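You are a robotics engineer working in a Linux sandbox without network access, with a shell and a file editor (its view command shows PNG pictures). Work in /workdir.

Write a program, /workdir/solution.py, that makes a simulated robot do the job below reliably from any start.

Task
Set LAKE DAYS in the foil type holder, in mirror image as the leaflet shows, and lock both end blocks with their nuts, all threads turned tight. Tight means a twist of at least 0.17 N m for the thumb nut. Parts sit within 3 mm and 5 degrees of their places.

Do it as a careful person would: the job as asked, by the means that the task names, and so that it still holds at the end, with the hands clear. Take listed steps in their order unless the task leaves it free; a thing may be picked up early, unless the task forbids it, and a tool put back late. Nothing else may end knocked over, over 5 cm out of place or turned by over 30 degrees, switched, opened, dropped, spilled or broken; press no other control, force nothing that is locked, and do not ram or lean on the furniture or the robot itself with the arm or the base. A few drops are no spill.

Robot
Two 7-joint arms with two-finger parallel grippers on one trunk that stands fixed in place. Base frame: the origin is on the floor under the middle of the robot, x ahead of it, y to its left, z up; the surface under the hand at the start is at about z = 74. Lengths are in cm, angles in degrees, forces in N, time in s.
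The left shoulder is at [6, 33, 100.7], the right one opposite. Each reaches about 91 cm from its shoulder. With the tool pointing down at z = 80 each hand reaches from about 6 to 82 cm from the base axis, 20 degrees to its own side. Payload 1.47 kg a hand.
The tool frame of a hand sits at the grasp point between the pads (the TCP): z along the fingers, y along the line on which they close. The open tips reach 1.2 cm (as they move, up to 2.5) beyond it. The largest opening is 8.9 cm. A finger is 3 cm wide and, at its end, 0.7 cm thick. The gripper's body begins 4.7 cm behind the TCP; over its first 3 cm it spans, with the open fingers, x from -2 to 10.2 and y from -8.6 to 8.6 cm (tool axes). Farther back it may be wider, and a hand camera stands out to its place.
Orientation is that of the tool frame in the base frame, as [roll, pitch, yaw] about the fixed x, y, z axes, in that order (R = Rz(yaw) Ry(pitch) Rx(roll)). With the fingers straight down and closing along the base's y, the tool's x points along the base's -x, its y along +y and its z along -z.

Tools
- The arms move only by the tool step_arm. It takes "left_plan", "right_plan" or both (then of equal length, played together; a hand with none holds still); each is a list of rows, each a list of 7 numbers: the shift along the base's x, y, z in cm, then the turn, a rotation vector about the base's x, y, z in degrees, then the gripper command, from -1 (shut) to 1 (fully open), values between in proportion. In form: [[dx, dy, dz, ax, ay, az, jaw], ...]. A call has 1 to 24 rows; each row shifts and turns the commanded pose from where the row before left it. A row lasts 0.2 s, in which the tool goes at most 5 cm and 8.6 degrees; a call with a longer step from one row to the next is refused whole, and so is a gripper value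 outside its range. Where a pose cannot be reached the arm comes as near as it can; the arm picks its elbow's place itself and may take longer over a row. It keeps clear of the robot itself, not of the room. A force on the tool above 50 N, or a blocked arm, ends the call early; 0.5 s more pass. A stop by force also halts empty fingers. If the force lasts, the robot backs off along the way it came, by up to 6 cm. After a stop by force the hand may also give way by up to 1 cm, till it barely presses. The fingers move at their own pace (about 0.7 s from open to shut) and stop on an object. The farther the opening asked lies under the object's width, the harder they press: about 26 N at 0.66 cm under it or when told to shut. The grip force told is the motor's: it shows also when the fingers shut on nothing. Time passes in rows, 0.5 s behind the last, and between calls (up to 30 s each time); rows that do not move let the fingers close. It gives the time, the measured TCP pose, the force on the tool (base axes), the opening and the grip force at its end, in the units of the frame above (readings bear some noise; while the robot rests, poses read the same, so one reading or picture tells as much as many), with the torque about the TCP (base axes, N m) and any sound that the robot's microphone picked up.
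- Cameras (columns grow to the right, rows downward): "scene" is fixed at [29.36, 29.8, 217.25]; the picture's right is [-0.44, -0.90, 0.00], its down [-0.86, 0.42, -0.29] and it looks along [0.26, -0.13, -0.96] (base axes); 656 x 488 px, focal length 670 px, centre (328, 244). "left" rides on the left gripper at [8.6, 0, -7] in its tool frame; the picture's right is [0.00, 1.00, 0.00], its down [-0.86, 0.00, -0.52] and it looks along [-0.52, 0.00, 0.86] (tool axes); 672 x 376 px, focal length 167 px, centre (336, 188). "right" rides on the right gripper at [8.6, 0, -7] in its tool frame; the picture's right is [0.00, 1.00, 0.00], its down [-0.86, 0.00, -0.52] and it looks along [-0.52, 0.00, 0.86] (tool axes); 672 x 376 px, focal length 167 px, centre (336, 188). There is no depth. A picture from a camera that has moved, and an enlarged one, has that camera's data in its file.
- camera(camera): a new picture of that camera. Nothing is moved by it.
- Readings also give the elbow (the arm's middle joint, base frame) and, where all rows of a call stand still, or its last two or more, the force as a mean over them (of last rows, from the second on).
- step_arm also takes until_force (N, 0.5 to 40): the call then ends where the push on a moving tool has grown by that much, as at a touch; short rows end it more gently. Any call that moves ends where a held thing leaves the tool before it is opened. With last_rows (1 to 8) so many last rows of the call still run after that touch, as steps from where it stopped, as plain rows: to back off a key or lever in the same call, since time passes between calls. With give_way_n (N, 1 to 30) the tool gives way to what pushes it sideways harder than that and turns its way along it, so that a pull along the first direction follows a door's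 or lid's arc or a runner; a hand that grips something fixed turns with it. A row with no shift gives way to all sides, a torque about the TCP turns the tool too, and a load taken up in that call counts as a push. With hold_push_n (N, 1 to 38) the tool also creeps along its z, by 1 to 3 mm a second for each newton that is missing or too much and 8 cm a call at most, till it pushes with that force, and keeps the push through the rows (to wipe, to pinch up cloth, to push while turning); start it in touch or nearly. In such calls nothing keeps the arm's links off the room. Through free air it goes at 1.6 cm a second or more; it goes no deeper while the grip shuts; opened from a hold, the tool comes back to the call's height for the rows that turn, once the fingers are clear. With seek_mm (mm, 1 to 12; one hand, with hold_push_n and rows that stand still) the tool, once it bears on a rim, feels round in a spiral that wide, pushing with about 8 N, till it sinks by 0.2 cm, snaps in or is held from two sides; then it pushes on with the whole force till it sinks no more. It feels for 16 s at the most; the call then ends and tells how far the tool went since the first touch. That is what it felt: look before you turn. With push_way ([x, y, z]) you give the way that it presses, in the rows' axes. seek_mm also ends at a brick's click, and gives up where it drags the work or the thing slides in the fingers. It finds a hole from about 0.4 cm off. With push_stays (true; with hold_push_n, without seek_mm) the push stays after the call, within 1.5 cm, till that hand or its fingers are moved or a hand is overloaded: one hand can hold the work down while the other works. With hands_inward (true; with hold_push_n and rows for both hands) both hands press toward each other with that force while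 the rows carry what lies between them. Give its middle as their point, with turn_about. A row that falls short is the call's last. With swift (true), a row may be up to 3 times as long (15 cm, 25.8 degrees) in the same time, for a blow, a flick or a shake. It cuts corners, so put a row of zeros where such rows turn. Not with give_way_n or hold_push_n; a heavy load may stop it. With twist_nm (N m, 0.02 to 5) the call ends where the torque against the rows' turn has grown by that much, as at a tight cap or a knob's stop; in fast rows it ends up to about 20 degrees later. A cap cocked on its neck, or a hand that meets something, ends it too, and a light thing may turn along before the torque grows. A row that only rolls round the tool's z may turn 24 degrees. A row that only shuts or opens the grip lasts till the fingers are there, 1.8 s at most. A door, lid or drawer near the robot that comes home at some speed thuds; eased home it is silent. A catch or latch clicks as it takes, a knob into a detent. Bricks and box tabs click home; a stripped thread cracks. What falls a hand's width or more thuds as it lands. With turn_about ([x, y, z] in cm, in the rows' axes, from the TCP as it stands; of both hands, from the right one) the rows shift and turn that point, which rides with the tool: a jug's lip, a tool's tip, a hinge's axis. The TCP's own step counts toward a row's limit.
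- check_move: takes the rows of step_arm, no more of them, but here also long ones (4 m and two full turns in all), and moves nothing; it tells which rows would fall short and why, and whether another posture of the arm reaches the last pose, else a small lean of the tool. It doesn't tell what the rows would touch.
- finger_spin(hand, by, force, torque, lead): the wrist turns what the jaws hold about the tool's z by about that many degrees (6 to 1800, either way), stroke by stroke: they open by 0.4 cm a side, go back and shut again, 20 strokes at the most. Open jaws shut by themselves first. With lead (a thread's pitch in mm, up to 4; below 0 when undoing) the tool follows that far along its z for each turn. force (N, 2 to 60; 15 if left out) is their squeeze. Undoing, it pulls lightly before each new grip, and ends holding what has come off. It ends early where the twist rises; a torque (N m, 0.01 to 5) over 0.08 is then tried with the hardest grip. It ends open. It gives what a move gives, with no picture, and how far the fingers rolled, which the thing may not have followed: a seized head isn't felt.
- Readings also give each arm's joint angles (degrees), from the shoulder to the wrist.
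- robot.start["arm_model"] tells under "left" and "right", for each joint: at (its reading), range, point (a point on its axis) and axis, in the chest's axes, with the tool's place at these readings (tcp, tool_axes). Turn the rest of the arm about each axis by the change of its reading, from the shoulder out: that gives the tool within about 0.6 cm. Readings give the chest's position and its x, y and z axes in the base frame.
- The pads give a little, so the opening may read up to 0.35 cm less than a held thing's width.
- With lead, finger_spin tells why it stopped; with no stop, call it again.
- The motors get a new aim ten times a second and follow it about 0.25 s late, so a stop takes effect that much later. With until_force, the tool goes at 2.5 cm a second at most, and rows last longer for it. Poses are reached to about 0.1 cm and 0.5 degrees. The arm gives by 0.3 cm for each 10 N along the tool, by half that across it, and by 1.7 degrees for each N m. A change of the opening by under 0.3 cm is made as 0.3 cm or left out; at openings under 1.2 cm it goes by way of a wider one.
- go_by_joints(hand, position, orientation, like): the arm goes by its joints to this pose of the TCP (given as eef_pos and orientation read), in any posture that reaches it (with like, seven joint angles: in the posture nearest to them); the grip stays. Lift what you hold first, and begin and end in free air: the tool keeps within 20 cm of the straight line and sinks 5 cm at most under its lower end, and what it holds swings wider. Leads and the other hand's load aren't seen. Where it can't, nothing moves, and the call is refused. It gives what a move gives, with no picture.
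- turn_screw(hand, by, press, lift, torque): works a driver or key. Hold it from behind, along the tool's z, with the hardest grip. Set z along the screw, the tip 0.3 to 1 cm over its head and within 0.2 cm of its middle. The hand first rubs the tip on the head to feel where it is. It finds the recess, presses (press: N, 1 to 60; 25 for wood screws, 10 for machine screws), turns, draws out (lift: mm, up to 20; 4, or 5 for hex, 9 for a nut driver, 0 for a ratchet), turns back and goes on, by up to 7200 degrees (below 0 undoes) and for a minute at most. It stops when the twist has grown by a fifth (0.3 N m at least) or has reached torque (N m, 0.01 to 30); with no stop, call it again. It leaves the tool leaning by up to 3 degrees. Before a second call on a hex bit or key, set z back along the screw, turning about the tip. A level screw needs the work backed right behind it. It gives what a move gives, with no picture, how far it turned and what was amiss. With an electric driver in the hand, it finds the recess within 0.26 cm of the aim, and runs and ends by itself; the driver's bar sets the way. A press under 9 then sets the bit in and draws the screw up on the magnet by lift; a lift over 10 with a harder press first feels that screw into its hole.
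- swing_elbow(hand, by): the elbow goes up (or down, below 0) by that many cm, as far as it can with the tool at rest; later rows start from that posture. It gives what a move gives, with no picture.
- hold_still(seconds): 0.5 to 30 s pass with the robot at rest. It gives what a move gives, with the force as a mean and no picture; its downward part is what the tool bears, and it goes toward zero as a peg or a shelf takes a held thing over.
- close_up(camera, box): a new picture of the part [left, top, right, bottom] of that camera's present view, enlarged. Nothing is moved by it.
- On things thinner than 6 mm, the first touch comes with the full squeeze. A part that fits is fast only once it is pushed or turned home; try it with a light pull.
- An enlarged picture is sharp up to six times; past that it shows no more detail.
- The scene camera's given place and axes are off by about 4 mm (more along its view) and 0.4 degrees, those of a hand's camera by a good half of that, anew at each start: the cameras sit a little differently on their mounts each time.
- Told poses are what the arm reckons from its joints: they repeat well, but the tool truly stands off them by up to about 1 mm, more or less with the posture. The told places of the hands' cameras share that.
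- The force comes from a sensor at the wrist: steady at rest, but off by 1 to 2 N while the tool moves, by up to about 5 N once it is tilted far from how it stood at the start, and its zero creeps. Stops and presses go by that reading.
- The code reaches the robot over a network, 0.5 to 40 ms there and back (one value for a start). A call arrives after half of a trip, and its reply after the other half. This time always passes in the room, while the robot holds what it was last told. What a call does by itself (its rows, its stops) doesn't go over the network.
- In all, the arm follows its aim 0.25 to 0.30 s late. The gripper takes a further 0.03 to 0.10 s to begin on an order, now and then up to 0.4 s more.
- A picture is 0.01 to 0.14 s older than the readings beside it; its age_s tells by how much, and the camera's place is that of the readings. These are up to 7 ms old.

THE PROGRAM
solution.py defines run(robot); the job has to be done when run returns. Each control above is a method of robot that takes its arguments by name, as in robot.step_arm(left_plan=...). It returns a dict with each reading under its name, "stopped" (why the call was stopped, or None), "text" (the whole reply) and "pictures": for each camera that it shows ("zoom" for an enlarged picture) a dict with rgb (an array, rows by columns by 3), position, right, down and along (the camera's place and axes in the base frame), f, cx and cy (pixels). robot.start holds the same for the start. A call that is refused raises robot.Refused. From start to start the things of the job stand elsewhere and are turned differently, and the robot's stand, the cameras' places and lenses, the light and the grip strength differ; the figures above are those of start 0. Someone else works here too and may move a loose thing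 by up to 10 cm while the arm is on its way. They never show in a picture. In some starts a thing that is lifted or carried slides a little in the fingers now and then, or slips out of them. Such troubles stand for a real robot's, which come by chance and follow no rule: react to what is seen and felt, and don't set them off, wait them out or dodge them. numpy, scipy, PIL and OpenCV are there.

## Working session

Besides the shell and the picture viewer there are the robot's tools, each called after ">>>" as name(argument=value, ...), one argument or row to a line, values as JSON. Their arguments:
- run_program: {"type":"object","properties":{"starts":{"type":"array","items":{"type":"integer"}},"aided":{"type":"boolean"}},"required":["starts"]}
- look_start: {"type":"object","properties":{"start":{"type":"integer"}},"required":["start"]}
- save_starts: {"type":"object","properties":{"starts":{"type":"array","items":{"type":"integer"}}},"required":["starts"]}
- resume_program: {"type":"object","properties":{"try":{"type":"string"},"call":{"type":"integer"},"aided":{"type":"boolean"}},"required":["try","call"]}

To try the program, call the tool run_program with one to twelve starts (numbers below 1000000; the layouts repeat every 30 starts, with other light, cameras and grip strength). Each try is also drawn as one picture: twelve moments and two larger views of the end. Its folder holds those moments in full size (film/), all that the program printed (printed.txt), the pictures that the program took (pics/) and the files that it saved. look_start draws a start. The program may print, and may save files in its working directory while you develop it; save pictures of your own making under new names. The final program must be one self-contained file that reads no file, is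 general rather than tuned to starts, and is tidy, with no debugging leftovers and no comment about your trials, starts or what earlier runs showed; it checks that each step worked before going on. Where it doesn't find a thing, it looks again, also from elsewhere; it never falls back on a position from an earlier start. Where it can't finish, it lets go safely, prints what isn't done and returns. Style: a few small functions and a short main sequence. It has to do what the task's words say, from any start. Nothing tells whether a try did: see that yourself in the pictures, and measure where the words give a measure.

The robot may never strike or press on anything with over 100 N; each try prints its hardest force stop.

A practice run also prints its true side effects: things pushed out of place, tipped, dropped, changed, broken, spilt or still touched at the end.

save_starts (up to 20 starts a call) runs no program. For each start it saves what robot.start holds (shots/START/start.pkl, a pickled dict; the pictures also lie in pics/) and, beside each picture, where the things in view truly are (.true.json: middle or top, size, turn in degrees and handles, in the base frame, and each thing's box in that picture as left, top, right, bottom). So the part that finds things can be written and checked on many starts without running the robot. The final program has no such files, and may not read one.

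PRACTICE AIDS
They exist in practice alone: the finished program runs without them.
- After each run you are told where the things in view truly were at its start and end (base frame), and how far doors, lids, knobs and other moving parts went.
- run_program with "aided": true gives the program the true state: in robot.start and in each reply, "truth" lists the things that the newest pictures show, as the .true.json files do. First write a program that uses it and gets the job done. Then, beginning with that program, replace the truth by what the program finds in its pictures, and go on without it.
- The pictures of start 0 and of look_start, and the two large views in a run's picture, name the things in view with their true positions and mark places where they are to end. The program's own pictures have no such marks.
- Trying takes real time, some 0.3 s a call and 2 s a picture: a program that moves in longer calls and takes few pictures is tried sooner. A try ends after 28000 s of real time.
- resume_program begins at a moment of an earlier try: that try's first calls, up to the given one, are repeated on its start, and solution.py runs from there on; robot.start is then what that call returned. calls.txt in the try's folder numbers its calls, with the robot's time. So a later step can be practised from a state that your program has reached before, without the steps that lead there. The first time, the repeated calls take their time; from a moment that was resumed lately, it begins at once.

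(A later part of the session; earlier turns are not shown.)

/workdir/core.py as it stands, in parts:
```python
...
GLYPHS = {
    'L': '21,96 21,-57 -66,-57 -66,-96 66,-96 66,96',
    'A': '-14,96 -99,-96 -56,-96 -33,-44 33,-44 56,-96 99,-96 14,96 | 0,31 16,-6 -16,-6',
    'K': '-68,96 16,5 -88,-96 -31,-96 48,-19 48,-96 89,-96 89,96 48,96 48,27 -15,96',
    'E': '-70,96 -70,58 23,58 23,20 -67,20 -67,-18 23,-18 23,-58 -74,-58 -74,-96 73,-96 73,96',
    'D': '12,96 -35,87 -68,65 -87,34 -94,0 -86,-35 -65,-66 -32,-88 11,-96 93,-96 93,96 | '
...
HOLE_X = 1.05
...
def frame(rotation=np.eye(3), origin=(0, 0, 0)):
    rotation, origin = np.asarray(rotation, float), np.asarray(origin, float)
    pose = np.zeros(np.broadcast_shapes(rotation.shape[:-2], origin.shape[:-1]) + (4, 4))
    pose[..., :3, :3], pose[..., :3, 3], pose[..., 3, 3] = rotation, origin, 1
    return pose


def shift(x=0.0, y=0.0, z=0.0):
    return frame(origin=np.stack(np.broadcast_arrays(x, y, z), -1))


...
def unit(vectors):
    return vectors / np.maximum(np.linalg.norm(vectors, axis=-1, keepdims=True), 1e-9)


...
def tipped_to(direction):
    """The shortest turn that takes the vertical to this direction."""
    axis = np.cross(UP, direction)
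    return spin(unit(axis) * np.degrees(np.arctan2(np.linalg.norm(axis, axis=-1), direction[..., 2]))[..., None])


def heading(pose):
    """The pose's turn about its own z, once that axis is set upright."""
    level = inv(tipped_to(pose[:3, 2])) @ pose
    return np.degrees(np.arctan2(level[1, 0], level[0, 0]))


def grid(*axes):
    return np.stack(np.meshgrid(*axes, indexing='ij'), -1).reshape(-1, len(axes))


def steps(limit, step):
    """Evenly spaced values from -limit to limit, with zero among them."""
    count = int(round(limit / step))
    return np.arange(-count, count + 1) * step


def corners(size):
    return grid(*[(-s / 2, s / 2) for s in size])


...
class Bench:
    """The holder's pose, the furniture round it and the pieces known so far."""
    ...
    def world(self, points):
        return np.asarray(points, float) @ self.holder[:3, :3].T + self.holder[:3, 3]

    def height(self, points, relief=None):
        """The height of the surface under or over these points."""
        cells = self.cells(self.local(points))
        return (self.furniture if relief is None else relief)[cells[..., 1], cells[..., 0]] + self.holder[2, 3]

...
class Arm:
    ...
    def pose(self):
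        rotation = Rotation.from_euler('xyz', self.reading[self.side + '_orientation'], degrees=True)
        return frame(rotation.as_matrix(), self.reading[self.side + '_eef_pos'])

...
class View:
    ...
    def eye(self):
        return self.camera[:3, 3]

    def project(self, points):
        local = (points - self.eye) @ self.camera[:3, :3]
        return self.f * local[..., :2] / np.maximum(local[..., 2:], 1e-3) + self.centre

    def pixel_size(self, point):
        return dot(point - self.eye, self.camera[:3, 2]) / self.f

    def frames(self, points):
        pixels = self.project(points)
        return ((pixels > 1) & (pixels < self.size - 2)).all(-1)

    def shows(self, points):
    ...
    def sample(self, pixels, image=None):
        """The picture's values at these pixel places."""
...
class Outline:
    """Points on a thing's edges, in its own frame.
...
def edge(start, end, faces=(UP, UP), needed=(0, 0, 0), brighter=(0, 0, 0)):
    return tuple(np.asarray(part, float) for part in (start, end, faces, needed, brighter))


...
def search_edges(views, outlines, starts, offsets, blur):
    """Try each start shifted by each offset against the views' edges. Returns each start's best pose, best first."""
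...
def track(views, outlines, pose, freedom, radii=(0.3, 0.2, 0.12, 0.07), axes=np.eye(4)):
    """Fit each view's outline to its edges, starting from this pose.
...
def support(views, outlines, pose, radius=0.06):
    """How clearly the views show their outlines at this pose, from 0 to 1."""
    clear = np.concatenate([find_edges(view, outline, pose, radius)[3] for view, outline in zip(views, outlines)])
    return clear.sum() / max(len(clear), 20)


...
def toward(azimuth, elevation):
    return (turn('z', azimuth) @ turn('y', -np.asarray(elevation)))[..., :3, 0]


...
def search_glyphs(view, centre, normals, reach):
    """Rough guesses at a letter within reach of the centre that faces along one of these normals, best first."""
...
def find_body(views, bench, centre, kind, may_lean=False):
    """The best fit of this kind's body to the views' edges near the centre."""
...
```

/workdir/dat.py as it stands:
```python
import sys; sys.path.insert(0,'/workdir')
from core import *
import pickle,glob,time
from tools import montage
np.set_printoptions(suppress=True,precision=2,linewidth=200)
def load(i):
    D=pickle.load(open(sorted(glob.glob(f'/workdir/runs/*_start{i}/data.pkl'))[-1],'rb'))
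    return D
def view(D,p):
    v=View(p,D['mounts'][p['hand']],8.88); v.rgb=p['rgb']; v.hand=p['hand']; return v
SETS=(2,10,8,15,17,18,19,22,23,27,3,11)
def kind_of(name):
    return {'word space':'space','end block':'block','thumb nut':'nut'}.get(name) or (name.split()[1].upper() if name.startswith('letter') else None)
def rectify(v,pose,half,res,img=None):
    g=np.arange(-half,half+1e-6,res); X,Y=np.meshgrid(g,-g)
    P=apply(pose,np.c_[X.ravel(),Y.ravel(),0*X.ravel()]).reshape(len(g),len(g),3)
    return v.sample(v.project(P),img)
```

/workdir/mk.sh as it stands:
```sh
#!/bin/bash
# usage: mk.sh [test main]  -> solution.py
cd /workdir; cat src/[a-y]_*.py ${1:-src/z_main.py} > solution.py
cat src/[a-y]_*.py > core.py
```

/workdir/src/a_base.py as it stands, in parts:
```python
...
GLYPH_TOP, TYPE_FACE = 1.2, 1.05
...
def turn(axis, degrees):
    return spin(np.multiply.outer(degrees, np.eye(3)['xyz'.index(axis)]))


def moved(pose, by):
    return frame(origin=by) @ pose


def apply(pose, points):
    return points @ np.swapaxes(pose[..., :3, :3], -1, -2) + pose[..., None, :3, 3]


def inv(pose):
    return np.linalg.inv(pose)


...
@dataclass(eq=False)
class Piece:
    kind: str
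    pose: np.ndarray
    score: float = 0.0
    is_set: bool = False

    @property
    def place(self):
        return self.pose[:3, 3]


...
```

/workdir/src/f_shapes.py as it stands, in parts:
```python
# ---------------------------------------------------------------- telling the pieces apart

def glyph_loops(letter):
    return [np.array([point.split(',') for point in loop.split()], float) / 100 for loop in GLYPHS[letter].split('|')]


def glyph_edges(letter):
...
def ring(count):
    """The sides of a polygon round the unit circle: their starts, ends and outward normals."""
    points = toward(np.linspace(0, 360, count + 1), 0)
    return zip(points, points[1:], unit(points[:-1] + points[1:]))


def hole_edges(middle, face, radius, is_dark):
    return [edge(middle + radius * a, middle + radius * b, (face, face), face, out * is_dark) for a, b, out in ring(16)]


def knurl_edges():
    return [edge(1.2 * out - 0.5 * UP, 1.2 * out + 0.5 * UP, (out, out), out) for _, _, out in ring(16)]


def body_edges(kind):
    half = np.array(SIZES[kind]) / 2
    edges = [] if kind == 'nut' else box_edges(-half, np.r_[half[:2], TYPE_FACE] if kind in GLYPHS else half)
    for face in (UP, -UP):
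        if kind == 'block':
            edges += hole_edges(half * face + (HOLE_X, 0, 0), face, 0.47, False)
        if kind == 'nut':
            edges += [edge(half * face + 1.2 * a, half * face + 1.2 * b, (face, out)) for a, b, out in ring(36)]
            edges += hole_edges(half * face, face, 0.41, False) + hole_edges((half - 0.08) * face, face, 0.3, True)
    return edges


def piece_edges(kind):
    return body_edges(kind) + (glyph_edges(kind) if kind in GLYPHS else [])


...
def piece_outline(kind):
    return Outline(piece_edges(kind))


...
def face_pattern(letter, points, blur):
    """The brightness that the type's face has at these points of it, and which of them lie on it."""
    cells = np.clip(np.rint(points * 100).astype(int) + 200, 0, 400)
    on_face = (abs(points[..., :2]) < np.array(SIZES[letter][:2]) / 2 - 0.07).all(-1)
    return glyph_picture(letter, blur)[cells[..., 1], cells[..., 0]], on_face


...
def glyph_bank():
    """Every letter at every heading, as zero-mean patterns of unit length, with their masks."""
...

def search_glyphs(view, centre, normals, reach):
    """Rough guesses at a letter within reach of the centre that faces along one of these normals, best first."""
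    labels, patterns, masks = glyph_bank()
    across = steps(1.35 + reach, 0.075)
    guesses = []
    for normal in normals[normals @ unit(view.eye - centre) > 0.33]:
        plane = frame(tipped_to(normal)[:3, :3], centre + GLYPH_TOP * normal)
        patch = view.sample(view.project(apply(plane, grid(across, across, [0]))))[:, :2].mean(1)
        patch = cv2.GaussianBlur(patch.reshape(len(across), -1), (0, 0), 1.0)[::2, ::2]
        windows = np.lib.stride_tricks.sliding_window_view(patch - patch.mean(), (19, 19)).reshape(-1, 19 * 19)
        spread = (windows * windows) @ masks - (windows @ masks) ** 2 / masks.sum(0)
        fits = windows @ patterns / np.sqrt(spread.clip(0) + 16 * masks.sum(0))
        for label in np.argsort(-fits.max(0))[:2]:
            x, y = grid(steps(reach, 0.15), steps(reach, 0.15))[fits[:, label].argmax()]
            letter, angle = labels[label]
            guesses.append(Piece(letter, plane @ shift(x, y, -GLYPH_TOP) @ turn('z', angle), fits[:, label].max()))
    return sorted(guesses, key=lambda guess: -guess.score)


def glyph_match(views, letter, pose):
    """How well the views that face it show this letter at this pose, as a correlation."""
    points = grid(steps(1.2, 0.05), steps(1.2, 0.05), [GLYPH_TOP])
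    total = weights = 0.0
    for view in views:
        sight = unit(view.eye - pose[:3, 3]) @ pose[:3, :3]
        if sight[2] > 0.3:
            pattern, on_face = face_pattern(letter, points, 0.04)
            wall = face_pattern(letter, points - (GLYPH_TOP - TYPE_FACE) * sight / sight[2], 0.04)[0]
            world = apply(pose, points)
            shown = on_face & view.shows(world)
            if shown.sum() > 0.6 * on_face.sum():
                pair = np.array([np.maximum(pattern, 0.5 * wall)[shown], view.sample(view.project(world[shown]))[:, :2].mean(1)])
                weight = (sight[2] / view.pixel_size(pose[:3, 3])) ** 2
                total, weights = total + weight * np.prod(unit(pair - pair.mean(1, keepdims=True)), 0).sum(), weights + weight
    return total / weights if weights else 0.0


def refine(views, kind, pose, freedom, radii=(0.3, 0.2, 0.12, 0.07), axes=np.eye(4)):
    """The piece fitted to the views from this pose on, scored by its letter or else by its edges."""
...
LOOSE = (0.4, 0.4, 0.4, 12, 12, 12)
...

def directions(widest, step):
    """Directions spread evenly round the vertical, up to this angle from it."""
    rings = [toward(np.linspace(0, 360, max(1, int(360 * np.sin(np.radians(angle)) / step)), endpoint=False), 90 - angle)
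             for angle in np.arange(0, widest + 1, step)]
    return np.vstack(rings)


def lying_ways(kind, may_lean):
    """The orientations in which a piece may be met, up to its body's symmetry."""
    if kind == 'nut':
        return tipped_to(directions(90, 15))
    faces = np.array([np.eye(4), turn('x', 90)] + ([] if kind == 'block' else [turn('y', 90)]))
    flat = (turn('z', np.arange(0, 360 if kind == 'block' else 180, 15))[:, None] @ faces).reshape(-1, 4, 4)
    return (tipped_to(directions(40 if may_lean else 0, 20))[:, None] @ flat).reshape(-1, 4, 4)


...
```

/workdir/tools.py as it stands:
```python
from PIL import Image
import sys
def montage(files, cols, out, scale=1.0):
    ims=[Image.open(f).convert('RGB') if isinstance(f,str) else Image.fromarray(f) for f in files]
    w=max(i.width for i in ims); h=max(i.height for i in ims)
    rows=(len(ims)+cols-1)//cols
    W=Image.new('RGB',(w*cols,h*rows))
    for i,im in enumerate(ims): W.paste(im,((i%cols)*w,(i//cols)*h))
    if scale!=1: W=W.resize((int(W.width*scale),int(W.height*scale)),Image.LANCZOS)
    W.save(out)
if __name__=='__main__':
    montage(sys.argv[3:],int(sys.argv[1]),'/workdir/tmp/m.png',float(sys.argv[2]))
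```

```bash
cd /workdir && cat > tmp/t_ly4.py <<'E'
from dat import *
D=load(18); b=Bench(D['holders']['right'])
t=[t for t in D['truth'] if t['name']=='letter e type'][0]
V=[view(D,p) for p in D['log'] if p['tag']==(t['name'],tuple(t['centre']))]
c=np.array(t['centre'])
body=find_body(V,b,c,'L'); print(body.pose, c)
N=np.vstack([body.pose[:3,:3].T,-body.pose[:3,:3].T])
for v in V:
    print(unit(v.eye-c)@body.pose[:3,:3],[(g.kind,round(g.score,2)) for g in search_glyphs(v,body.place,N,.45)])
ims=[rectify(V[3],frame(tipped_to(n)[:3,:3],body.place+1.2*n),2,0.02).astype(np.uint8) for n in N]
montage(ims,6,'tmp/m.png')
E
python3 tmp/t_ly4.py
```

```text
[[ -0.36   0.     0.93  46.59]
 [  0.93   0.01   0.36 -29.69]
 [ -0.01   1.    -0.    75.25]
 [  0.     0.     0.     1.  ]] [ 46.4 -29.7  75.2]
[-0.01  1.   -0.  ] [('L', np.float32(0.6)), ('L', np.float32(0.59))]
[-0.25  0.72  0.65] [('R', np.float32(0.72)), ('R', np.float32(0.71)), ('F', np.float32(0.61)), ('F', np.float32(0.6))]
[0.65 0.72 0.25] [('R', np.float32(0.72)), ('R', np.float32(0.71)), ('L', np.float32(0.54)), ('L', np.float32(0.51))]
[ 0.18  0.85 -0.5 ] [('R', np.float32(0.73)), ('R', np.float32(0.73)), ('E', np.float32(0.64)), ('F', np.float32(0.6))]
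[-0.63  0.76 -0.17] [('R', np.float32(0.68)), ('R', np.float32(0.68)), ('L', np.float32(0.55)), ('L', np.float32(0.54))]
```

View /workdir/tmp/m.png

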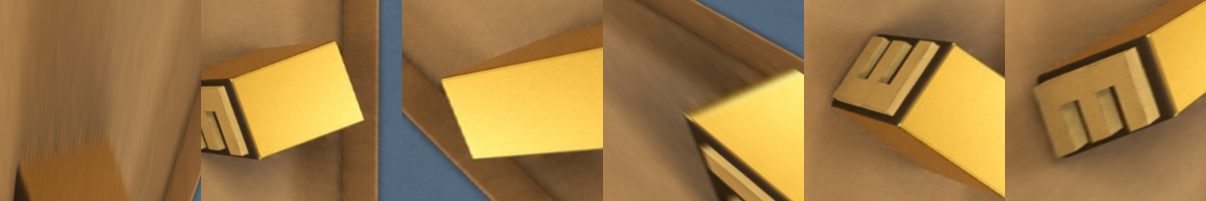

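```bash
cd /workdir && python3 - <<'E'
s=open('src/f_shapes.py').read()
old=s[s.index("                pair = np.array("):s.index("    return total / weights")]
new='''                seen = view.sample(view.project(world[shown]))[:, :2].mean(1)
                models = np.array([np.maximum(pattern, shade * wall)[shown] for shade in (0.2, 0.55, 0.9)])
                fit = (unit(models - models.mean(1, keepdims=True)) @ unit(seen - seen.mean())).max()
                weight = (sight[2] / view.pixel_size(pose[:3, 3])) ** 2
                total, weights = total + weight * fit, weights + weight
'''
s=s.replace(old,new)
s=s.replace('''def search_glyphs(view, centre, normals, reach):
    """Rough guesses at a letter within reach of the centre that faces along one of these normals, best first."""''','''def search_glyphs(view, centre, normals, reach):
    """Rough guesses at a letter within reach of the centre that faces along one of these normals, best first."""''')
s=s.replace('''def directions(widest''','''def read_letter(views, body):
    """The letter that the views show best on any face of this body."""
    starts = body.pose @ frame(Rotation.create_group('O').as_matrix())
    starts = starts[np.max([starts[:, :3, 2] @ unit(view.eye - body.place) for view in views], 0) > 0.4]
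    pieces = []
    for letter in GLYPHS:
        outlines = [Outline(piece_edges(letter), spacing=0.3)] * len(views)
        poses = search_edges(views, outlines, starts, grid(*[steps(0.3, 0.15)] * 3), 0.08)
        pieces += [refine(views, letter, pose, LOOSE, (0.2, 0.12, 0.07)) for pose in poses[:2]]
    return pieces


def directions(widest''')
open('src/f_shapes.py','w').write(s)
E
./mk.sh tmp/main_data.py
cat > tmp/t_id3.py <<'E'
from dat import *
import sys
rng=np.random.default_rng(0)
for i in SETS[int(sys.argv[1])::2]:
    D=load(i); b=Bench(D['holders']['right'])
    for t in D['truth']:
        k=kind_of(t['name'])
        if not k or t['tilt']<60 or len(k)>1: continue
        V=[view(D,p) for p in D['log'] if p['tag']==(t['name'],tuple(t['centre']))]
        if len(V)<2: continue
        c=np.array(t['centre'])+np.r_[rng.uniform(-.5,.5,2),0]; c[2]=b.height(c)+1.1
        for W in ([V[0],V[1],V[3]],V):
            t0=time.time(); r={kk:find_body(W,b,c,kk) for kk in ('L','K')}; t1=time.time()
            body=max(r['L'],r['K'],key=lambda q:q.score)
            P=sorted(read_letter(W,body),key=lambda p:-p.score); t2=time.time()
            print(i,k,len(W),[f"{p.kind} {p.score:.2f} s{support(W,[piece_outline(p.kind)]*len(W),p.pose):.2f} b{support(W,[Outline(body_edges(p.kind))]*len(W),p.pose):.2f}" for p in P[:4]],(P[0].place-t['centre']).round(2),'%.0fs'%(t2-t1),flush=True)
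E
(python3 tmp/t_id3.py 0 > tmp/o0 2>&1 & python3 tmp/t_id3.py 1 > tmp/o1 2>&1; wait); cat tmp/o0 tmp/o1
```

```text
2 A 3 ['K 0.52 s0.21 b0.26', 'L 0.33 s0.19 b0.22', 'F 0.25 s0.20 b0.23', 'D 0.23 s0.20 b0.26'] [-0.05 -0.03  0.64] 2s
2 A 5 ['K 0.20 s0.17 b0.20', 'E 0.18 s0.17 b0.20', 'Y 0.16 s0.17 b0.20', 'R 0.15 s0.17 b0.20'] [ 0.06  0.1  -0.31] 4s
17 S 3 ['S 0.92 s0.78 b0.83', 'S 0.92 s0.78 b0.83', 'E 0.52 s0.69 b0.80', 'E 0.51 s0.69 b0.80'] [ 0.08 -0.05  0.04] 2s
17 S 5 ['S 0.92 s0.75 b0.77', 'S 0.92 s0.75 b0.77', 'E 0.50 s0.73 b0.80', 'E 0.45 s0.73 b0.81'] [ 0.06 -0.05  0.06] 3s
19 A 3 ['A 0.82 s0.76 b0.79', 'E 0.09 s0.44 b0.59', 'K 0.08 s0.52 b0.66', 'F 0.06 s0.48 b0.58'] [-0.04 -0.05  0.01] 2s
19 A 5 ['A 0.79 s0.76 b0.79', 'R 0.45 s0.51 b0.60', 'F 0.40 s0.51 b0.59', 'K 0.17 s0.50 b0.64'] [-0.01 -0.05 -0.01] 4s
3 A 3 ['A 0.89 s0.78 b0.82', 'Y 0.69 s0.71 b0.78', 'R 0.55 s0.67 b0.77', 'A 0.43 s0.65 b0.74'] [-0.08 -0.02  0.06] 2s
3 A 5 ['A 0.86 s0.75 b0.80', 'Y 0.63 s0.69 b0.76', 'R 0.53 s0.63 b0.73', 'A 0.41 s0.66 b0.75'] [-0.07 -0.02  0.06] 4s
3 K 3 ['K 0.31 s0.48 b0.62', 'E 0.28 s0.45 b0.57', 'R 0.27 s0.46 b0.60', 'Y 0.18 s0.44 b0.54'] [-0.04  0.01 -0.02] 2s
3 K 5 ['K 0.90 s0.77 b0.80', 'R 0.58 s0.72 b0.79', 'F 0.43 s0.55 b0.62', 'L 0.39 s0.56 b0.62'] [ 0.06  0.01 -0.05] 3s
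10 A 3 ['A 0.94 s0.76 b0.81', 'Y 0.64 s0.68 b0.77', 'F 0.47 s0.66 b0.77', 'R 0.33 s0.62 b0.76'] [-0.02 -0.    0.01] 2s
10 A 5 ['A 0.94 s0.76 b0.78', 'Y 0.63 s0.70 b0.75', 'F 0.46 s0.66 b0.73', 'A 0.38 s0.64 b0.72'] [-0.02  0.02  0.02] 3s
18 E 3 ['E 0.79 s0.75 b0.79', 'S 0.57 s0.54 b0.58', 'S 0.56 s0.54 b0.59', 'R 0.42 s0.55 b0.60'] [ 0.02 -0.02  0.05] 2s
18 E 5 ['E 0.82 s0.77 b0.80', 'S 0.57 s0.59 b0.63', 'S 0.57 s0.61 b0.65', 'R 0.44 s0.60 b0.64'] [ 0.04 -0.01  0.04] 4s
18 A 3 ['A 0.95 s0.79 b0.84', 'Y 0.73 s0.72 b0.80', 'F 0.51 s0.69 b0.80', 'R 0.37 s0.65 b0.80'] [-0.03  0.06 -0.01] 2s
18 A 5 ['A 0.95 s0.79 b0.82', 'Y 0.73 s0.74 b0.79', 'F 0.51 s0.71 b0.78', 'R 0.36 s0.68 b0.77'] [-0.03  0.06 -0.  ] 4s
27 S 3 ['S 0.86 s0.74 b0.78', 'L 0.56 s0.62 b0.74', 'F 0.41 s0.58 b0.72', 'E 0.26 s0.61 b0.79'] [ 0.   -0.01  0.  ] 2s
27 S 5 ['L 0.52 s0.64 b0.72', 'F 0.36 s0.63 b0.71', 'E 0.20 s0.66 b0.77', 'R 0.11 s0.63 b0.73'] [-0.16  0.05  0.14] 4s
11 L 3 ['L 0.94 s0.81 b0.84', 'K 0.41 s0.53 b0.63', 'K 0.40 s0.52 b0.64', 'D 0.38 s0.57 b0.63'] [-0.03  0.01 -0.06] 2s
11 L 5 ['L 0.94 s0.79 b0.80', 'K 0.42 s0.55 b0.62', 'K 0.39 s0.55 b0.63', 'D 0.39 s0.58 b0.62'] [-0.03  0.01 -0.06] 3s
11 A 3 ['A 0.88 s0.77 b0.81', 'Y 0.64 s0.70 b0.77', 'A 0.43 s0.60 b0.69', 'F 0.39 s0.65 b0.76'] [-0.03 -0.02 -0.04] 2s
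11 A 5 ['A 0.87 s0.76 b0.78', 'Y 0.63 s0.71 b0.75', 'A 0.44 s0.65 b0.70', 'F 0.40 s0.66 b0.71'] [-0.02 -0.02 -0.02] 4s
11 D 3 ['K 0.41 s0.49 b0.64', 'R 0.34 s0.51 b0.66', 'E 0.28 s0.48 b0.63', 'Y 0.26 s0.59 b0.73'] [ 0.06 -0.2  -0.06] 2s
11 D 5 ['D 0.92 s0.78 b0.81', 'D 0.57 s0.73 b0.81', 'L 0.52 s0.71 b0.76', 'E 0.45 s0.69 b0.77'] [ 0.03 -0.07 -0.06] 3s
```

```bash
cd /workdir && python3 - <<'E'
s=open('src/f_shapes.py').read()
head=s[:s.index('def search_glyphs(')]
tail='''def search_glyphs(view, centre):
    """Rough guesses at an upright letter near the centre, best first."""
    labels, patterns, masks = glyph_bank()
    across, offsets = steps(2.7, 0.075), grid(steps(1.35, 0.15), steps(1.35, 0.15), [0])
    patch = view.sample(view.project(centre + grid(across, across, [GLYPH_TOP])))[:, :2].mean(1)
    patch = cv2.GaussianBlur(patch.reshape(len(across), -1), (0, 0), 1.0)[::2, ::2]
    windows = np.lib.stride_tricks.sliding_window_view(patch - patch.mean(), (19, 19)).reshape(-1, 19 * 19)
    spread = (windows * windows) @ masks - (windows @ masks) ** 2 / masks.sum(0)
    fits = windows @ patterns / np.sqrt(spread.clip(0) + 16 * masks.sum(0))
    return [Piece(labels[k][0], moved(turn('z', labels[k][1]), centre + offsets[fits[:, k].argmax()]), fits[:, k].max())
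            for k in np.argsort(-fits.max(0))[:2]]


def glyph_match(views, letter, pose):
    """How well the views that face it show this letter at this pose, as a correlation."""
    points = grid(steps(1.2, 0.05), steps(1.2, 0.05), [GLYPH_TOP])
    total = weights = 0.0
    for view in views:
        sight = unit(view.eye - pose[:3, 3]) @ pose[:3, :3]
        if sight[2] > 0.3:
            pattern, on_face = face_pattern(letter, points, 0.04)
            wall = face_pattern(letter, points - (GLYPH_TOP - TYPE_FACE) * sight / sight[2], 0.04)[0]
            world = apply(pose, points)
            shown = on_face & view.shows(world)
            if shown.sum() > 0.6 * on_face.sum():
                seen = view.sample(view.project(world[shown]))[:, :2].mean(1)
                models = np.array([np.maximum(pattern, shade * wall)[shown] for shade in (0.2, 0.55, 0.9)])
                fit = (unit(models - models.mean(1, keepdims=True)) @ unit(seen - seen.mean())).max()
                weight = (sight[2] / view.pixel_size(pose[:3, 3])) ** 2
                total, weights = total + weight * fit, weights + weight
    return total / weights if weights else 0.0


def fit_piece(views, kind, pose, freedom=LOOSE, radii=(0.3, 0.2, 0.12, 0.07), axes=np.eye(4)):
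    """The piece fitted to the views from this pose on."""
    outlines = [piece_outline(kind)] * len(views)
    pose = track(views, outlines, pose, freedom, radii, axes)
    return Piece(kind, pose, support(views, outlines, pose), glyph_match(views, kind, pose) if kind in GLYPHS else 0.0)


def best_of(pieces):
    return max(pieces, key=lambda piece: piece.clear + piece.match)


def right_way_round(views, piece):
    """The piece or its half turn, whichever fits better, where the two look much alike."""
    if piece.kind not in ('S', 'block'):
        return piece
    return best_of([piece, fit_piece(views, piece.kind, piece.pose @ turn('z', 180), radii=(0.12, 0.07))])


def find_letter(views, centre):
    """The upright or leaning letter that the views show best near the centre."""
    guesses = [(guess, view) for view in views for guess in search_glyphs(view, centre)]
    pieces = []
    for guess, view in sorted(guesses, key=lambda pair: -pair[0].clear)[:4]:
        outlines = [piece_outline(guess.kind)] * len(views)
        pose = track([view], outlines, guess.pose, LOOSE, (0.25, 0.15, 0.1))
        pose = search_edges(views, outlines, [pose], steps(1.5, 0.1)[:, None] * unit(view.eye - pose[:3, 3]), 0.08)[0]
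        pieces.append(right_way_round(views, fit_piece(views, guess.kind, pose)))
        if pieces[-1].match > 0.94:
            break
    return best_of(pieces)


def read_letter(views, body):
    """The letter that the views show best on any face of this body."""
    starts = body.pose @ frame(Rotation.create_group('O').as_matrix())
    starts = starts[np.max([starts[:, :3, 2] @ unit(view.eye - body.place) for view in views], 0) > 0.4]
    pieces = []
    for letter in GLYPHS:
        outlines = [Outline(glyph_edges(letter), spacing=0.3)] * len(views)
        poses = search_edges(views, outlines, starts, grid(*[steps(0.24, 0.12)] * 3), 0.06)
        pieces += [fit_piece(views, letter, pose, radii=(0.2, 0.12, 0.07)) for pose in poses[:2]]
    return right_way_round(views, best_of(pieces))


def directions(widest, step):
    """Directions spread evenly round the vertical, up to this angle from it."""
    rings = [toward(np.linspace(0, 360, max(1, int(360 * np.sin(np.radians(angle)) / step)), endpoint=False), 90 - angle)
             for angle in np.arange(0, widest + 1, step)]
    return np.vstack(rings)


def lying_ways(kind, may_lean):
    """The orientations in which a piece may be met, up to its body's symmetry."""
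    if kind == 'nut':
        return tipped_to(directions(90, 15))
    faces = np.array([np.eye(4), turn('x', 90)] + ([] if kind == 'block' else [turn('y', 90)]))
    flat = (turn('z', np.arange(0, 180, 15))[:, None] @ faces).reshape(-1, 4, 4)
    return (tipped_to(directions(40 if may_lean else 0, 20))[:, None] @ flat).reshape(-1, 4, 4)


def find_body(views, bench, centre, kind, may_lean=False):
    """The best fit of this kind's body to the views' edges near the centre."""
    floor = bench.height(centre + grid((-1, 1), (-1, 1), [0]))
    heights = np.arange(floor.min() + 0.6, max(floor.max(), centre[2] - 1.1) + 1.5, 0.25) - centre[2]
    reach = 1.6 if kind == 'block' else 0.8
    outlines = [Outline(body_edges(kind) + (knurl_edges() if kind == 'nut' else []), spacing=0.3)] * len(views)
    starts = search_edges(views, outlines, moved(lying_ways(kind, may_lean), centre),
                          grid(steps(reach, 0.2), steps(reach, 0.2), heights), 0.13)
    outlines = [Outline(body_edges(kind))] * len(views)
    poses = [track(views, outlines, start, LOOSE) for start in starts[:3]]
    return best_of(Piece(kind, pose, support(views, outlines, pose)) for pose in poses)


def settled(views, piece):
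    """The piece, laid exactly flat if it nearly is."""
    axis = abs(piece.pose[2, :3]).argmax()
    up = piece.pose[:3, axis] * np.sign(piece.pose[2, axis])
    if up[2] < np.cos(np.radians(6)) or (piece.kind == 'nut' and axis != 2):
        return piece
    pose = frame((inv(tipped_to(up)) @ piece.pose)[:3, :3], piece.place)
    return fit_piece(views, piece.kind, pose, (0.2, 0.2, 0.2, 0, 0, 5), (0.12, 0.07))


def recognise(views, bench, centre):
    """The piece that these close views show near the centre, or None if they leave a doubt."""
    letter = find_letter(views, centre)
    if letter.match > 0.86 and letter.clear > 0.6:
        return settled(views, letter)
    bodies = [find_body(views, bench, centre, kind, len(views) > 5) for kind in ('nut', 'space', 'block', *'LSKA')]
    second, body = sorted(bodies, key=lambda piece: piece.clear)[-2:]
    if body.clear < 0.6:
        return None
    if body.kind not in GLYPHS:
        return settled(views, right_way_round(views, body)) if body.clear > second.clear + 0.06 else None
    letter = read_letter(views, body)
    return settled(views, letter) if letter.match > 0.78 and letter.clear > 0.65 else None


'''
head=head.replace("# ---------------------------------------------------------------- telling the pieces apart\n\n","# ---------------------------------------------------------------- telling the pieces apart\n\nLOOSE = (0.4, 0.4, 0.4, 12, 12, 12)\n\n\n")
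open('src/f_shapes.py','w').write(head+tail)
s=open('src/a_base.py').read()
s=s.replace('''class Piece:
    kind: str
    pose: np.ndarray
    score: float = 0.0
    is_set: bool = False
''','''class Piece:
    """A thing on the bench, with how clearly its edges showed and how well its letter matched."""
    kind: str
    pose: np.ndarray
    clear: float = 0.0
    match: float = 0.0
''')
open('src/a_base.py','w').write(s)
E
./mk.sh tmp/main_data.py
cat > tmp/t_id2.py <<'E'
from dat import *
import sys
rng=np.random.default_rng(0)
def err(p,t):
    tilt=np.degrees(np.arccos(np.clip(p.pose[2,2],-1,1))); tt=t['tilt']
    if len(p.kind)>1: tilt=min(tilt,180-tilt); tt=min(tt,180-tt)
    yaw=np.degrees(np.arctan2(p.pose[1,0],p.pose[0,0]))
    return f"{(p.place-t['centre']).round(2)} dt{tilt-tt:.0f}"+(f" dy{(yaw-t['yaw']+180)%360-180:.0f}" if p.kind in('block','S') else '')
for i in SETS[int(sys.argv[1])::2]:
    D=load(i); b=Bench(D['holders']['right'])
    for t in D['truth']:
        k=kind_of(t['name'])
        if not k or (len(k)==1 and not t['tilt'] and k!='S'): continue
        V=[view(D,p) for p in D['log'] if p['tag']==(t['name'],tuple(t['centre']))]
        if len(V)<2: continue
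        if len(V)==5: V=[V[0],V[3],V[2],V[4],V[1]]
        c=np.array(t['centre'])+np.r_[rng.uniform(-.5,.5,2)*(2 if k=='block' else 1),0]; c[2]=b.height(c)+1.1
        t0=time.time()
        for n in range(2,len(V)+1):
            p=recognise(V[:n],b,c)
            if p: break
        print(i,k,t['tilt'],n,f'{p.kind} {p.clear:.2f} {p.match:.2f} {err(p,t)}' if p else 'NONE','WRONG' if p and p.kind!=k else '','%.0fs'%(time.time()-t0),flush=True)
E
(python3 tmp/t_id2.py 0 > tmp/o0 2>&1 & python3 tmp/t_id2.py 1 > tmp/o1 2>&1; wait); cat tmp/o0 tmp/o1
```

```text
2 A 29 2 A 0.75 0.98 [-0.08  0.05  0.06] dt-1  0s
2 space 0 2 space 0.84 0.00 [-0.05 -0.    0.01] dt0  3s
2 A 90 5 NONE  20s
2 S 0 2 S 0.78 0.97 [-0.05  0.03  0.14] dt0 dy0  0s
2 block 0 2 block 0.81 0.00 [-0.07  0.03  0.02] dt0 dy0  3s
2 block 0 2 block 0.78 0.00 [ 0.05  0.02 -0.06] dt0 dy0  3s
2 nut 45 2 nut 0.75 0.00 [-0.1  -0.01 -0.01] dt-1  5s
2 nut 0 2 nut 0.74 0.00 [0.   0.01 0.1 ] dt0  4s
8 A 28 2 A 0.76 0.96 [0.08 0.06 0.05] dt0  0s
8 space 0 2 space 0.83 0.00 [-0.02  0.11 -0.01] dt0  3s
8 S 0 2 S 0.77 0.97 [0.08 0.17 0.09] dt0 dy-0  0s
8 block 0 2 block 0.81 0.00 [0.06 0.14 0.07] dt0 dy-0  3s
8 block 0 2 block 0.82 0.00 [-0.04 -0.02  0.04] dt0 dy0  3s
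8 nut 45 2 nut 0.75 0.00 [-0.09  0.11  0.03] dt-0  5s
8 nut 0 2 nut 0.77 0.00 [-0.04 -0.02  0.12] dt0  3s
17 space 90 2 space 0.81 0.00 [ 0.08 -0.02  0.03] dt0  3s
17 S 90 2 S 0.77 0.92 [ 0.05 -0.04  0.07] dt0 dy-0  5s
17 block 0 2 block 0.80 0.00 [0.03 0.02 0.01] dt0 dy0  3s
17 block 0 2 NONE  3s
17 nut 0 2 nut 0.81 0.00 [0.05 0.04 0.15] dt0  3s
17 nut 0 2 nut 0.76 0.00 [-0.06  0.01  0.09] dt0  4s
19 space 180 2 space 0.83 0.00 [-0.05  0.01 -0.  ] dt0  3s
19 A 90 2 A 0.78 0.82 [-0.02 -0.06 -0.03] dt0  5s
19 S 0 2 S 0.78 0.95 [-0.09 -0.02  0.09] dt0 dy-0  0s
19 block 0 2 block 0.79 0.00 [-0.02  0.04  0.03] dt0 dy0  3s
19 block 0 2 block 0.80 0.00 [-0.01 -0.   -0.03] dt0 dy-0  3s
19 nut 0 2 nut 0.78 0.00 [-0.02  0.03  0.13] dt0  3s
19 nut 0 2 nut 0.79 0.00 [ 0.02 -0.01  0.07] dt0  3s
23 space 0 2 space 0.78 0.00 [-0.06  0.02  0.06] dt0  3s
23 A 20 2 A 0.79 0.98 [0.02 0.01 0.04] dt0  0s
23 S 0 2 S 0.78 0.96 [-0.04  0.01  0.09] dt0 dy0  0s
23 block 0 2 block 0.83 0.00 [-0.06 -0.03  0.07] dt0 dy-0  3s
23 block 0 2 block 0.80 0.00 [-0.03  0.11  0.03] dt0 dy0  3s
23 nut 0 2 nut 0.79 0.00 [0.04 0.1  0.08] dt0  3s
23 nut 0 2 nut 0.81 0.00 [0.02 0.1  0.11] dt0  3s
3 A 90 2 A 0.77 0.90 [-0.07 -0.01  0.06] dt0  5s
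3 K 90 3 K 0.76 0.91 [ 0.07 -0.   -0.06] dt0  11s
3 space 0 2 space 0.79 0.00 [-0.03  0.06 -0.05] dt0  3s
3 S 0 2 S 0.78 0.96 [-0.07  0.05  0.08] dt0 dy-0  0s
3 block 0 2 block 0.83 0.00 [-0.04  0.08  0.04] dt0 dy0  3s
3 block 0 2 block 0.78 0.00 [0.03 0.05 0.01] dt0 dy0  3s
3 nut 0 2 nut 0.75 0.00 [-0.04  0.07  0.12] dt0  4s
3 nut 0 2 nut 0.74 0.00 [ 0.05 -0.02  0.09] dt0  4s
10 A 90 2 A 0.79 0.95 [ 0.   -0.01 -0.  ] dt0  4s
10 space 0 2 space 0.83 0.00 [ 0.07 -0.   -0.08] dt0  3s
10 S 0 2 S 0.74 0.97 [0.07 0.05 0.07] dt0 dy-0  0s
10 block 0 2 block 0.72 0.00 [ 0.05  0.13 -0.04] dt0 dy-0  3s
10 block 0 2 block 0.75 0.00 [-0.06 -0.01 -0.04] dt0 dy-0  3s
10 nut 0 2 nut 0.81 0.00 [0.06 0.02 0.15] dt0  3s
10 nut 90 2 nut 0.67 0.00 [-0.08 -0.03  0.08] dt-0  3s
15 space 0 2 space 0.75 0.00 [0.03 0.01 0.  ] dt0  3s
15 Y 19 2 Y 0.67 0.97 [ 0.02 -0.03  0.03] dt1  0s
15 block 0 2 block 0.75 0.00 [-0.05 -0.04 -0.06] dt0 dy0  3s
15 nut 0 2 nut 0.77 0.00 [-0.03  0.    0.04] dt0  3s
18 E 90 2 E 0.74 0.82 [ 0.03 -0.01  0.05] dt0  5s
18 space 0 2 space 0.78 0.00 [0.1  0.01 0.05] dt0  4s
18 A 90 2 A 0.79 0.95 [-0.03  0.06 -0.01] dt0  4s
18 S 0 2 S 0.78 0.97 [0.07 0.02 0.13] dt0 dy-0  0s
18 block 0 2 block 0.80 0.00 [0.06 0.03 0.04] dt0 dy0  3s
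18 block 0 2 block 0.77 0.00 [-0.09  0.01 -0.03] dt0 dy-0  3s
18 nut 0 2 nut 0.80 0.00 [0.09 0.02 0.12] dt0  3s
18 nut 37 2 nut 0.71 0.00 [-0.1   0.03  0.06] dt-0  3s
22 K 38 2 K 0.65 0.92 [-0.1  -0.06 -0.08] dt-7  1s
22 space 0 2 space 0.86 0.00 [-0.07  0.08 -0.01] dt0  3s
22 S 0 2 S 0.76 0.97 [-0.06  0.07  0.08] dt0 dy0  0s
22 block 0 2 block 0.79 0.00 [-0.06  0.09  0.03] dt0 dy0  3s
22 block 0 2 block 0.78 0.00 [ 0.02 -0.03 -0.01] dt0 dy0  3s
22 nut 0 2 nut 0.79 0.00 [-0.04  0.09  0.11] dt0  3s
22 nut 0 2 nut 0.75 0.00 [-0.01 -0.01  0.05] dt0  4s
27 space 0 2 space 0.81 0.00 [-0.03  0.05 -0.06] dt0  3s
27 D 26 2 D 0.74 0.95 [ 0.05 -0.09  0.03] dt0  0s
27 S 90 5 S 0.74 0.82 [-0.02 -0.    0.02] dt0 dy-151  33s
27 block 0 2 block 0.76 0.00 [-0.04  0.06 -0.04] dt0 dy0  3s
27 block 0 2 block 0.80 0.00 [ 0.01 -0.09 -0.07] dt0 dy0  3s
27 nut 0 2 nut 0.77 0.00 [-0.04  0.04  0.07] dt0  4s
27 nut 0 2 nut 0.78 0.00 [ 0.06 -0.11  0.05] dt0  4s
11 L 90 2 L 0.79 0.94 [-0.03  0.01 -0.06] dt0  5s
11 A 90 2 A 0.78 0.87 [-0.01 -0.   -0.06] dt0  4s
11 space 0 2 space 0.79 0.00 [ 0.   -0.03  0.02] dt0  3s
11 D 90 3 D 0.78 0.92 [ 0.04 -0.06 -0.04] dt0  12s
11 S 0 2 S 0.75 0.96 [-0.   -0.07  0.12] dt0 dy0  0s
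11 block 0 2 block 0.77 0.00 [-0.01 -0.03  0.08] dt0 dy0  3s
11 block 0 2 block 0.81 0.00 [-0.04 -0.03 -0.07] dt0 dy0  3s
11 nut 0 2 nut 0.79 0.00 [ 0.   -0.05  0.15] dt0  3s
11 nut 0 2 nut 0.79 0.00 [-0.04 -0.03  0.02] dt0  3s
```

```bash
cd /workdir && cat > tmp/t_x.py <<'E'
from dat import *
D=load(17); b=Bench(D['holders']['right']); ims=[]
for t in D['truth']:
    if t['name']=='end block':
        V=[view(D,p) for p in D['log'] if p['tag']==(t['name'],tuple(t['centre']))]
        c=np.array(t['centre']); c[2]=b.height(c)+1.1
        print(t,[(k,round(find_body(V,b,c+(.7,.7,0),k).clear,2)) for k in ('block','nut','space','L')])
        ims+=[v.rgb for v in V]
montage(ims,2,'tmp/m.png',.8)
for i in SETS:
    D=load(i); b=Bench(D['holders']['right'])
    for t in D['truth']:
        if t['name']=='letter s type' and not t['tilt']:
            c=np.array(t['centre']); P=shift(*c)@turn('z',t['yaw'])
            V=[view(D,p) for p in D['log'] if p['tag']==(t['name'],tuple(t['centre']))]
            S=sorted([v for v in [view(D,p) for p in D['log'] if p['tag']=='survey'] if v.frames(c+corners((2.5,2.5,2))).all()],key=lambda v:-unit(v.eye-c)[2])[:3]
            print(i,[[f'{p.clear:.3f} {p.match:.3f}' for p in [fit_piece(W,'S',P@turn('z',a)) for a in (0,180)]] for W in (V,S) if W])
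E
python3 tmp/t_x.py
```

```text
{'name': 'end block', 'centre': [77.5, -38.4, 76.5], 'size': [5.0, 2.4, 1.0], 'yaw': -90.0, 'tilt': 0, 'foot_top_z': [76.0, 77.0]} [('block', np.float64(0.73)), ('nut', np.float64(0.44)), ('space', np.float64(0.53)), ('L', np.float64(0.56))]
{'name': 'end block', 'centre': [77.5, 27.6, 76.5], 'size': [5.0, 2.4, 1.0], 'yaw': -90.0, 'tilt': 0, 'foot_top_z': [76.0, 77.0]} [('block', np.float64(0.6)), ('nut', np.float64(0.38)), ('space', np.float64(0.5)), ('L', np.float64(0.49))]
2 [['0.778 0.965', '0.734 0.923'], ['0.622 0.913', '0.623 0.885']]
10 [['0.736 0.970', '0.699 0.927'], ['0.676 0.962', '0.661 0.936']]
8 [['0.765 0.966', '0.732 0.926'], ['0.717 0.984', '0.710 0.951']]
15 [['0.644 0.975', '0.636 0.945']]
18 [['0.781 0.967', '0.740 0.924'], ['0.622 0.780', '0.616 0.729']]
19 [['0.780 0.953', '0.761 0.912'], ['0.736 0.938', '0.726 0.907']]
22 [['0.766 0.972', '0.731 0.933'], ['0.732 0.979', '0.722 0.940']]
23 [['0.776 0.956', '0.749 0.913'], ['0.754 0.984', '0.750 0.956']]
3 [['0.779 0.960', '0.735 0.918'], ['0.708 0.989', '0.696 0.956']]
11 [['0.743 0.964', '0.704 0.920'], ['0.749 0.970', '0.746 0.938']]
```

View /workdir/tmp/m.png

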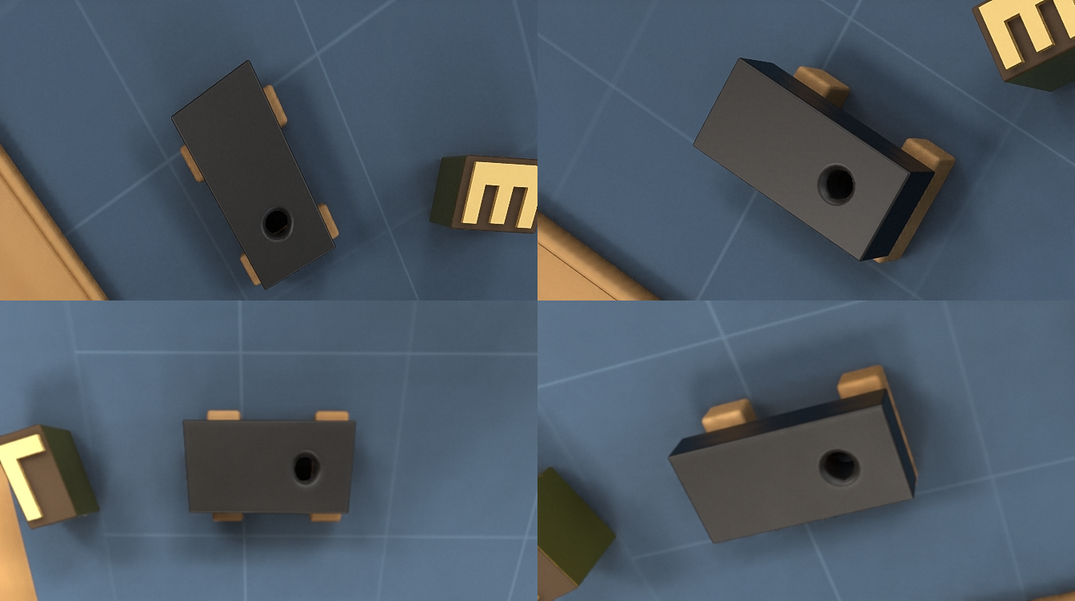

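```bash
cd /workdir && python3 - <<'E'
s=open('src/f_shapes.py').read()
s=s.replace("flat = (turn('z', np.arange(0, 180, 15))[:, None]","flat = (turn('z', np.arange(0, 360 if kind == 'block' else 180, 15))[:, None]")
s=s.replace('''def hole_edges(middle, face, radius, is_dark):
    return [edge(middle + radius * a, middle + radius * b, (face, face), face, out * is_dark) for a, b, out in ring(16)]
''','''def hole_edges(middle, face, radius):
    """The rim of a countersunk hole and the dark bore under it."""
    return [edge(centre + size * a, centre + size * b, (face, face), face, out * is_dark) for a, b, out in ring(16)
            for centre, size, is_dark in ((middle, radius, False), (middle - 0.09 * face, radius - 0.115, True))]
''')
s=s.replace("hole_edges(half * face + (HOLE_X, 0, 0), face, 0.47, False)","hole_edges(half * face + (HOLE_X, 0, 0), face, 0.47)")
s=s.replace("hole_edges(half * face, face, 0.41, False) + hole_edges((half - 0.08) * face, face, 0.3, True)","hole_edges(half * face, face, 0.41)")
open('src/f_shapes.py','w').write(s)
E
./mk.sh tmp/main_data.py
cat > tmp/t_x.py <<'E'
from dat import *
rng=np.random.default_rng(1)
for i in SETS:
  D=load(i); b=Bench(D['holders']['right']); out=[]
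  for t in D['truth']:
    if t['name']=='end block':
        V=[view(D,p) for p in D['log'] if p['tag']==(t['name'],tuple(t['centre']))]
        if len(V)<2: continue
        c=np.array(t['centre']); c[2]=b.height(c)+1.1
        for k in range(2):
            p=find_body(V,b,c+(*rng.uniform(-1.1,1.1,2),0),'block'); q=right_way_round(V,p)
            out.append(f'{p.clear:.2f} {q.clear:.2f} {np.linalg.norm(q.place-t["centre"]):.2f} {heading(q.pose):.0f}')
  print(i,out)
E
python3 tmp/t_x.py
```

```text
2 ['0.78 0.78 0.08 -90', '0.78 0.78 0.08 -90', '0.75 0.75 0.08 -90', '0.75 0.75 0.08 -90']
10 ['0.74 0.74 0.10 -90', '0.70 0.70 0.11 -90', '0.73 0.73 0.09 -90', '0.73 0.73 0.09 -90']
8 ['0.79 0.79 0.18 -90', '0.79 0.79 0.18 -90', '0.79 0.79 0.06 -90', '0.79 0.79 0.06 -90']
15 ['0.73 0.73 0.09 -90', '0.72 0.72 0.09 -90']
17 ['0.75 0.75 0.05 -90', '0.78 0.78 0.04 -90', '0.66 0.66 0.09 -90', '0.67 0.67 0.10 -90']
18 ['0.79 0.79 0.08 -90', '0.78 0.78 0.09 -90', '0.75 0.75 0.10 -90', '0.75 0.75 0.10 -90']
19 ['0.76 0.76 0.05 -90', '0.76 0.76 0.05 -90', '0.77 0.77 0.03 -90', '0.77 0.77 0.03 -90']
22 ['0.76 0.76 0.12 -90', '0.76 0.76 0.12 -90', '0.75 0.75 0.04 -90', '0.75 0.75 0.04 -90']
23 ['0.82 0.82 0.10 -90', '0.82 0.82 0.10 -90', '0.76 0.76 0.10 -90', '0.76 0.76 0.10 -90']
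27 ['0.74 0.74 0.08 -90', '0.73 0.73 0.08 -90', '0.79 0.79 0.13 -90', '0.78 0.78 0.12 -90']
3 ['0.81 0.81 0.10 -90', '0.81 0.81 0.10 -90', '0.77 0.77 0.06 -90', '0.77 0.77 0.06 -90']
11 ['0.73 0.73 0.07 -90', '0.73 0.73 0.07 -90', '0.78 0.78 0.07 -90', '0.78 0.78 0.07 -90']
```

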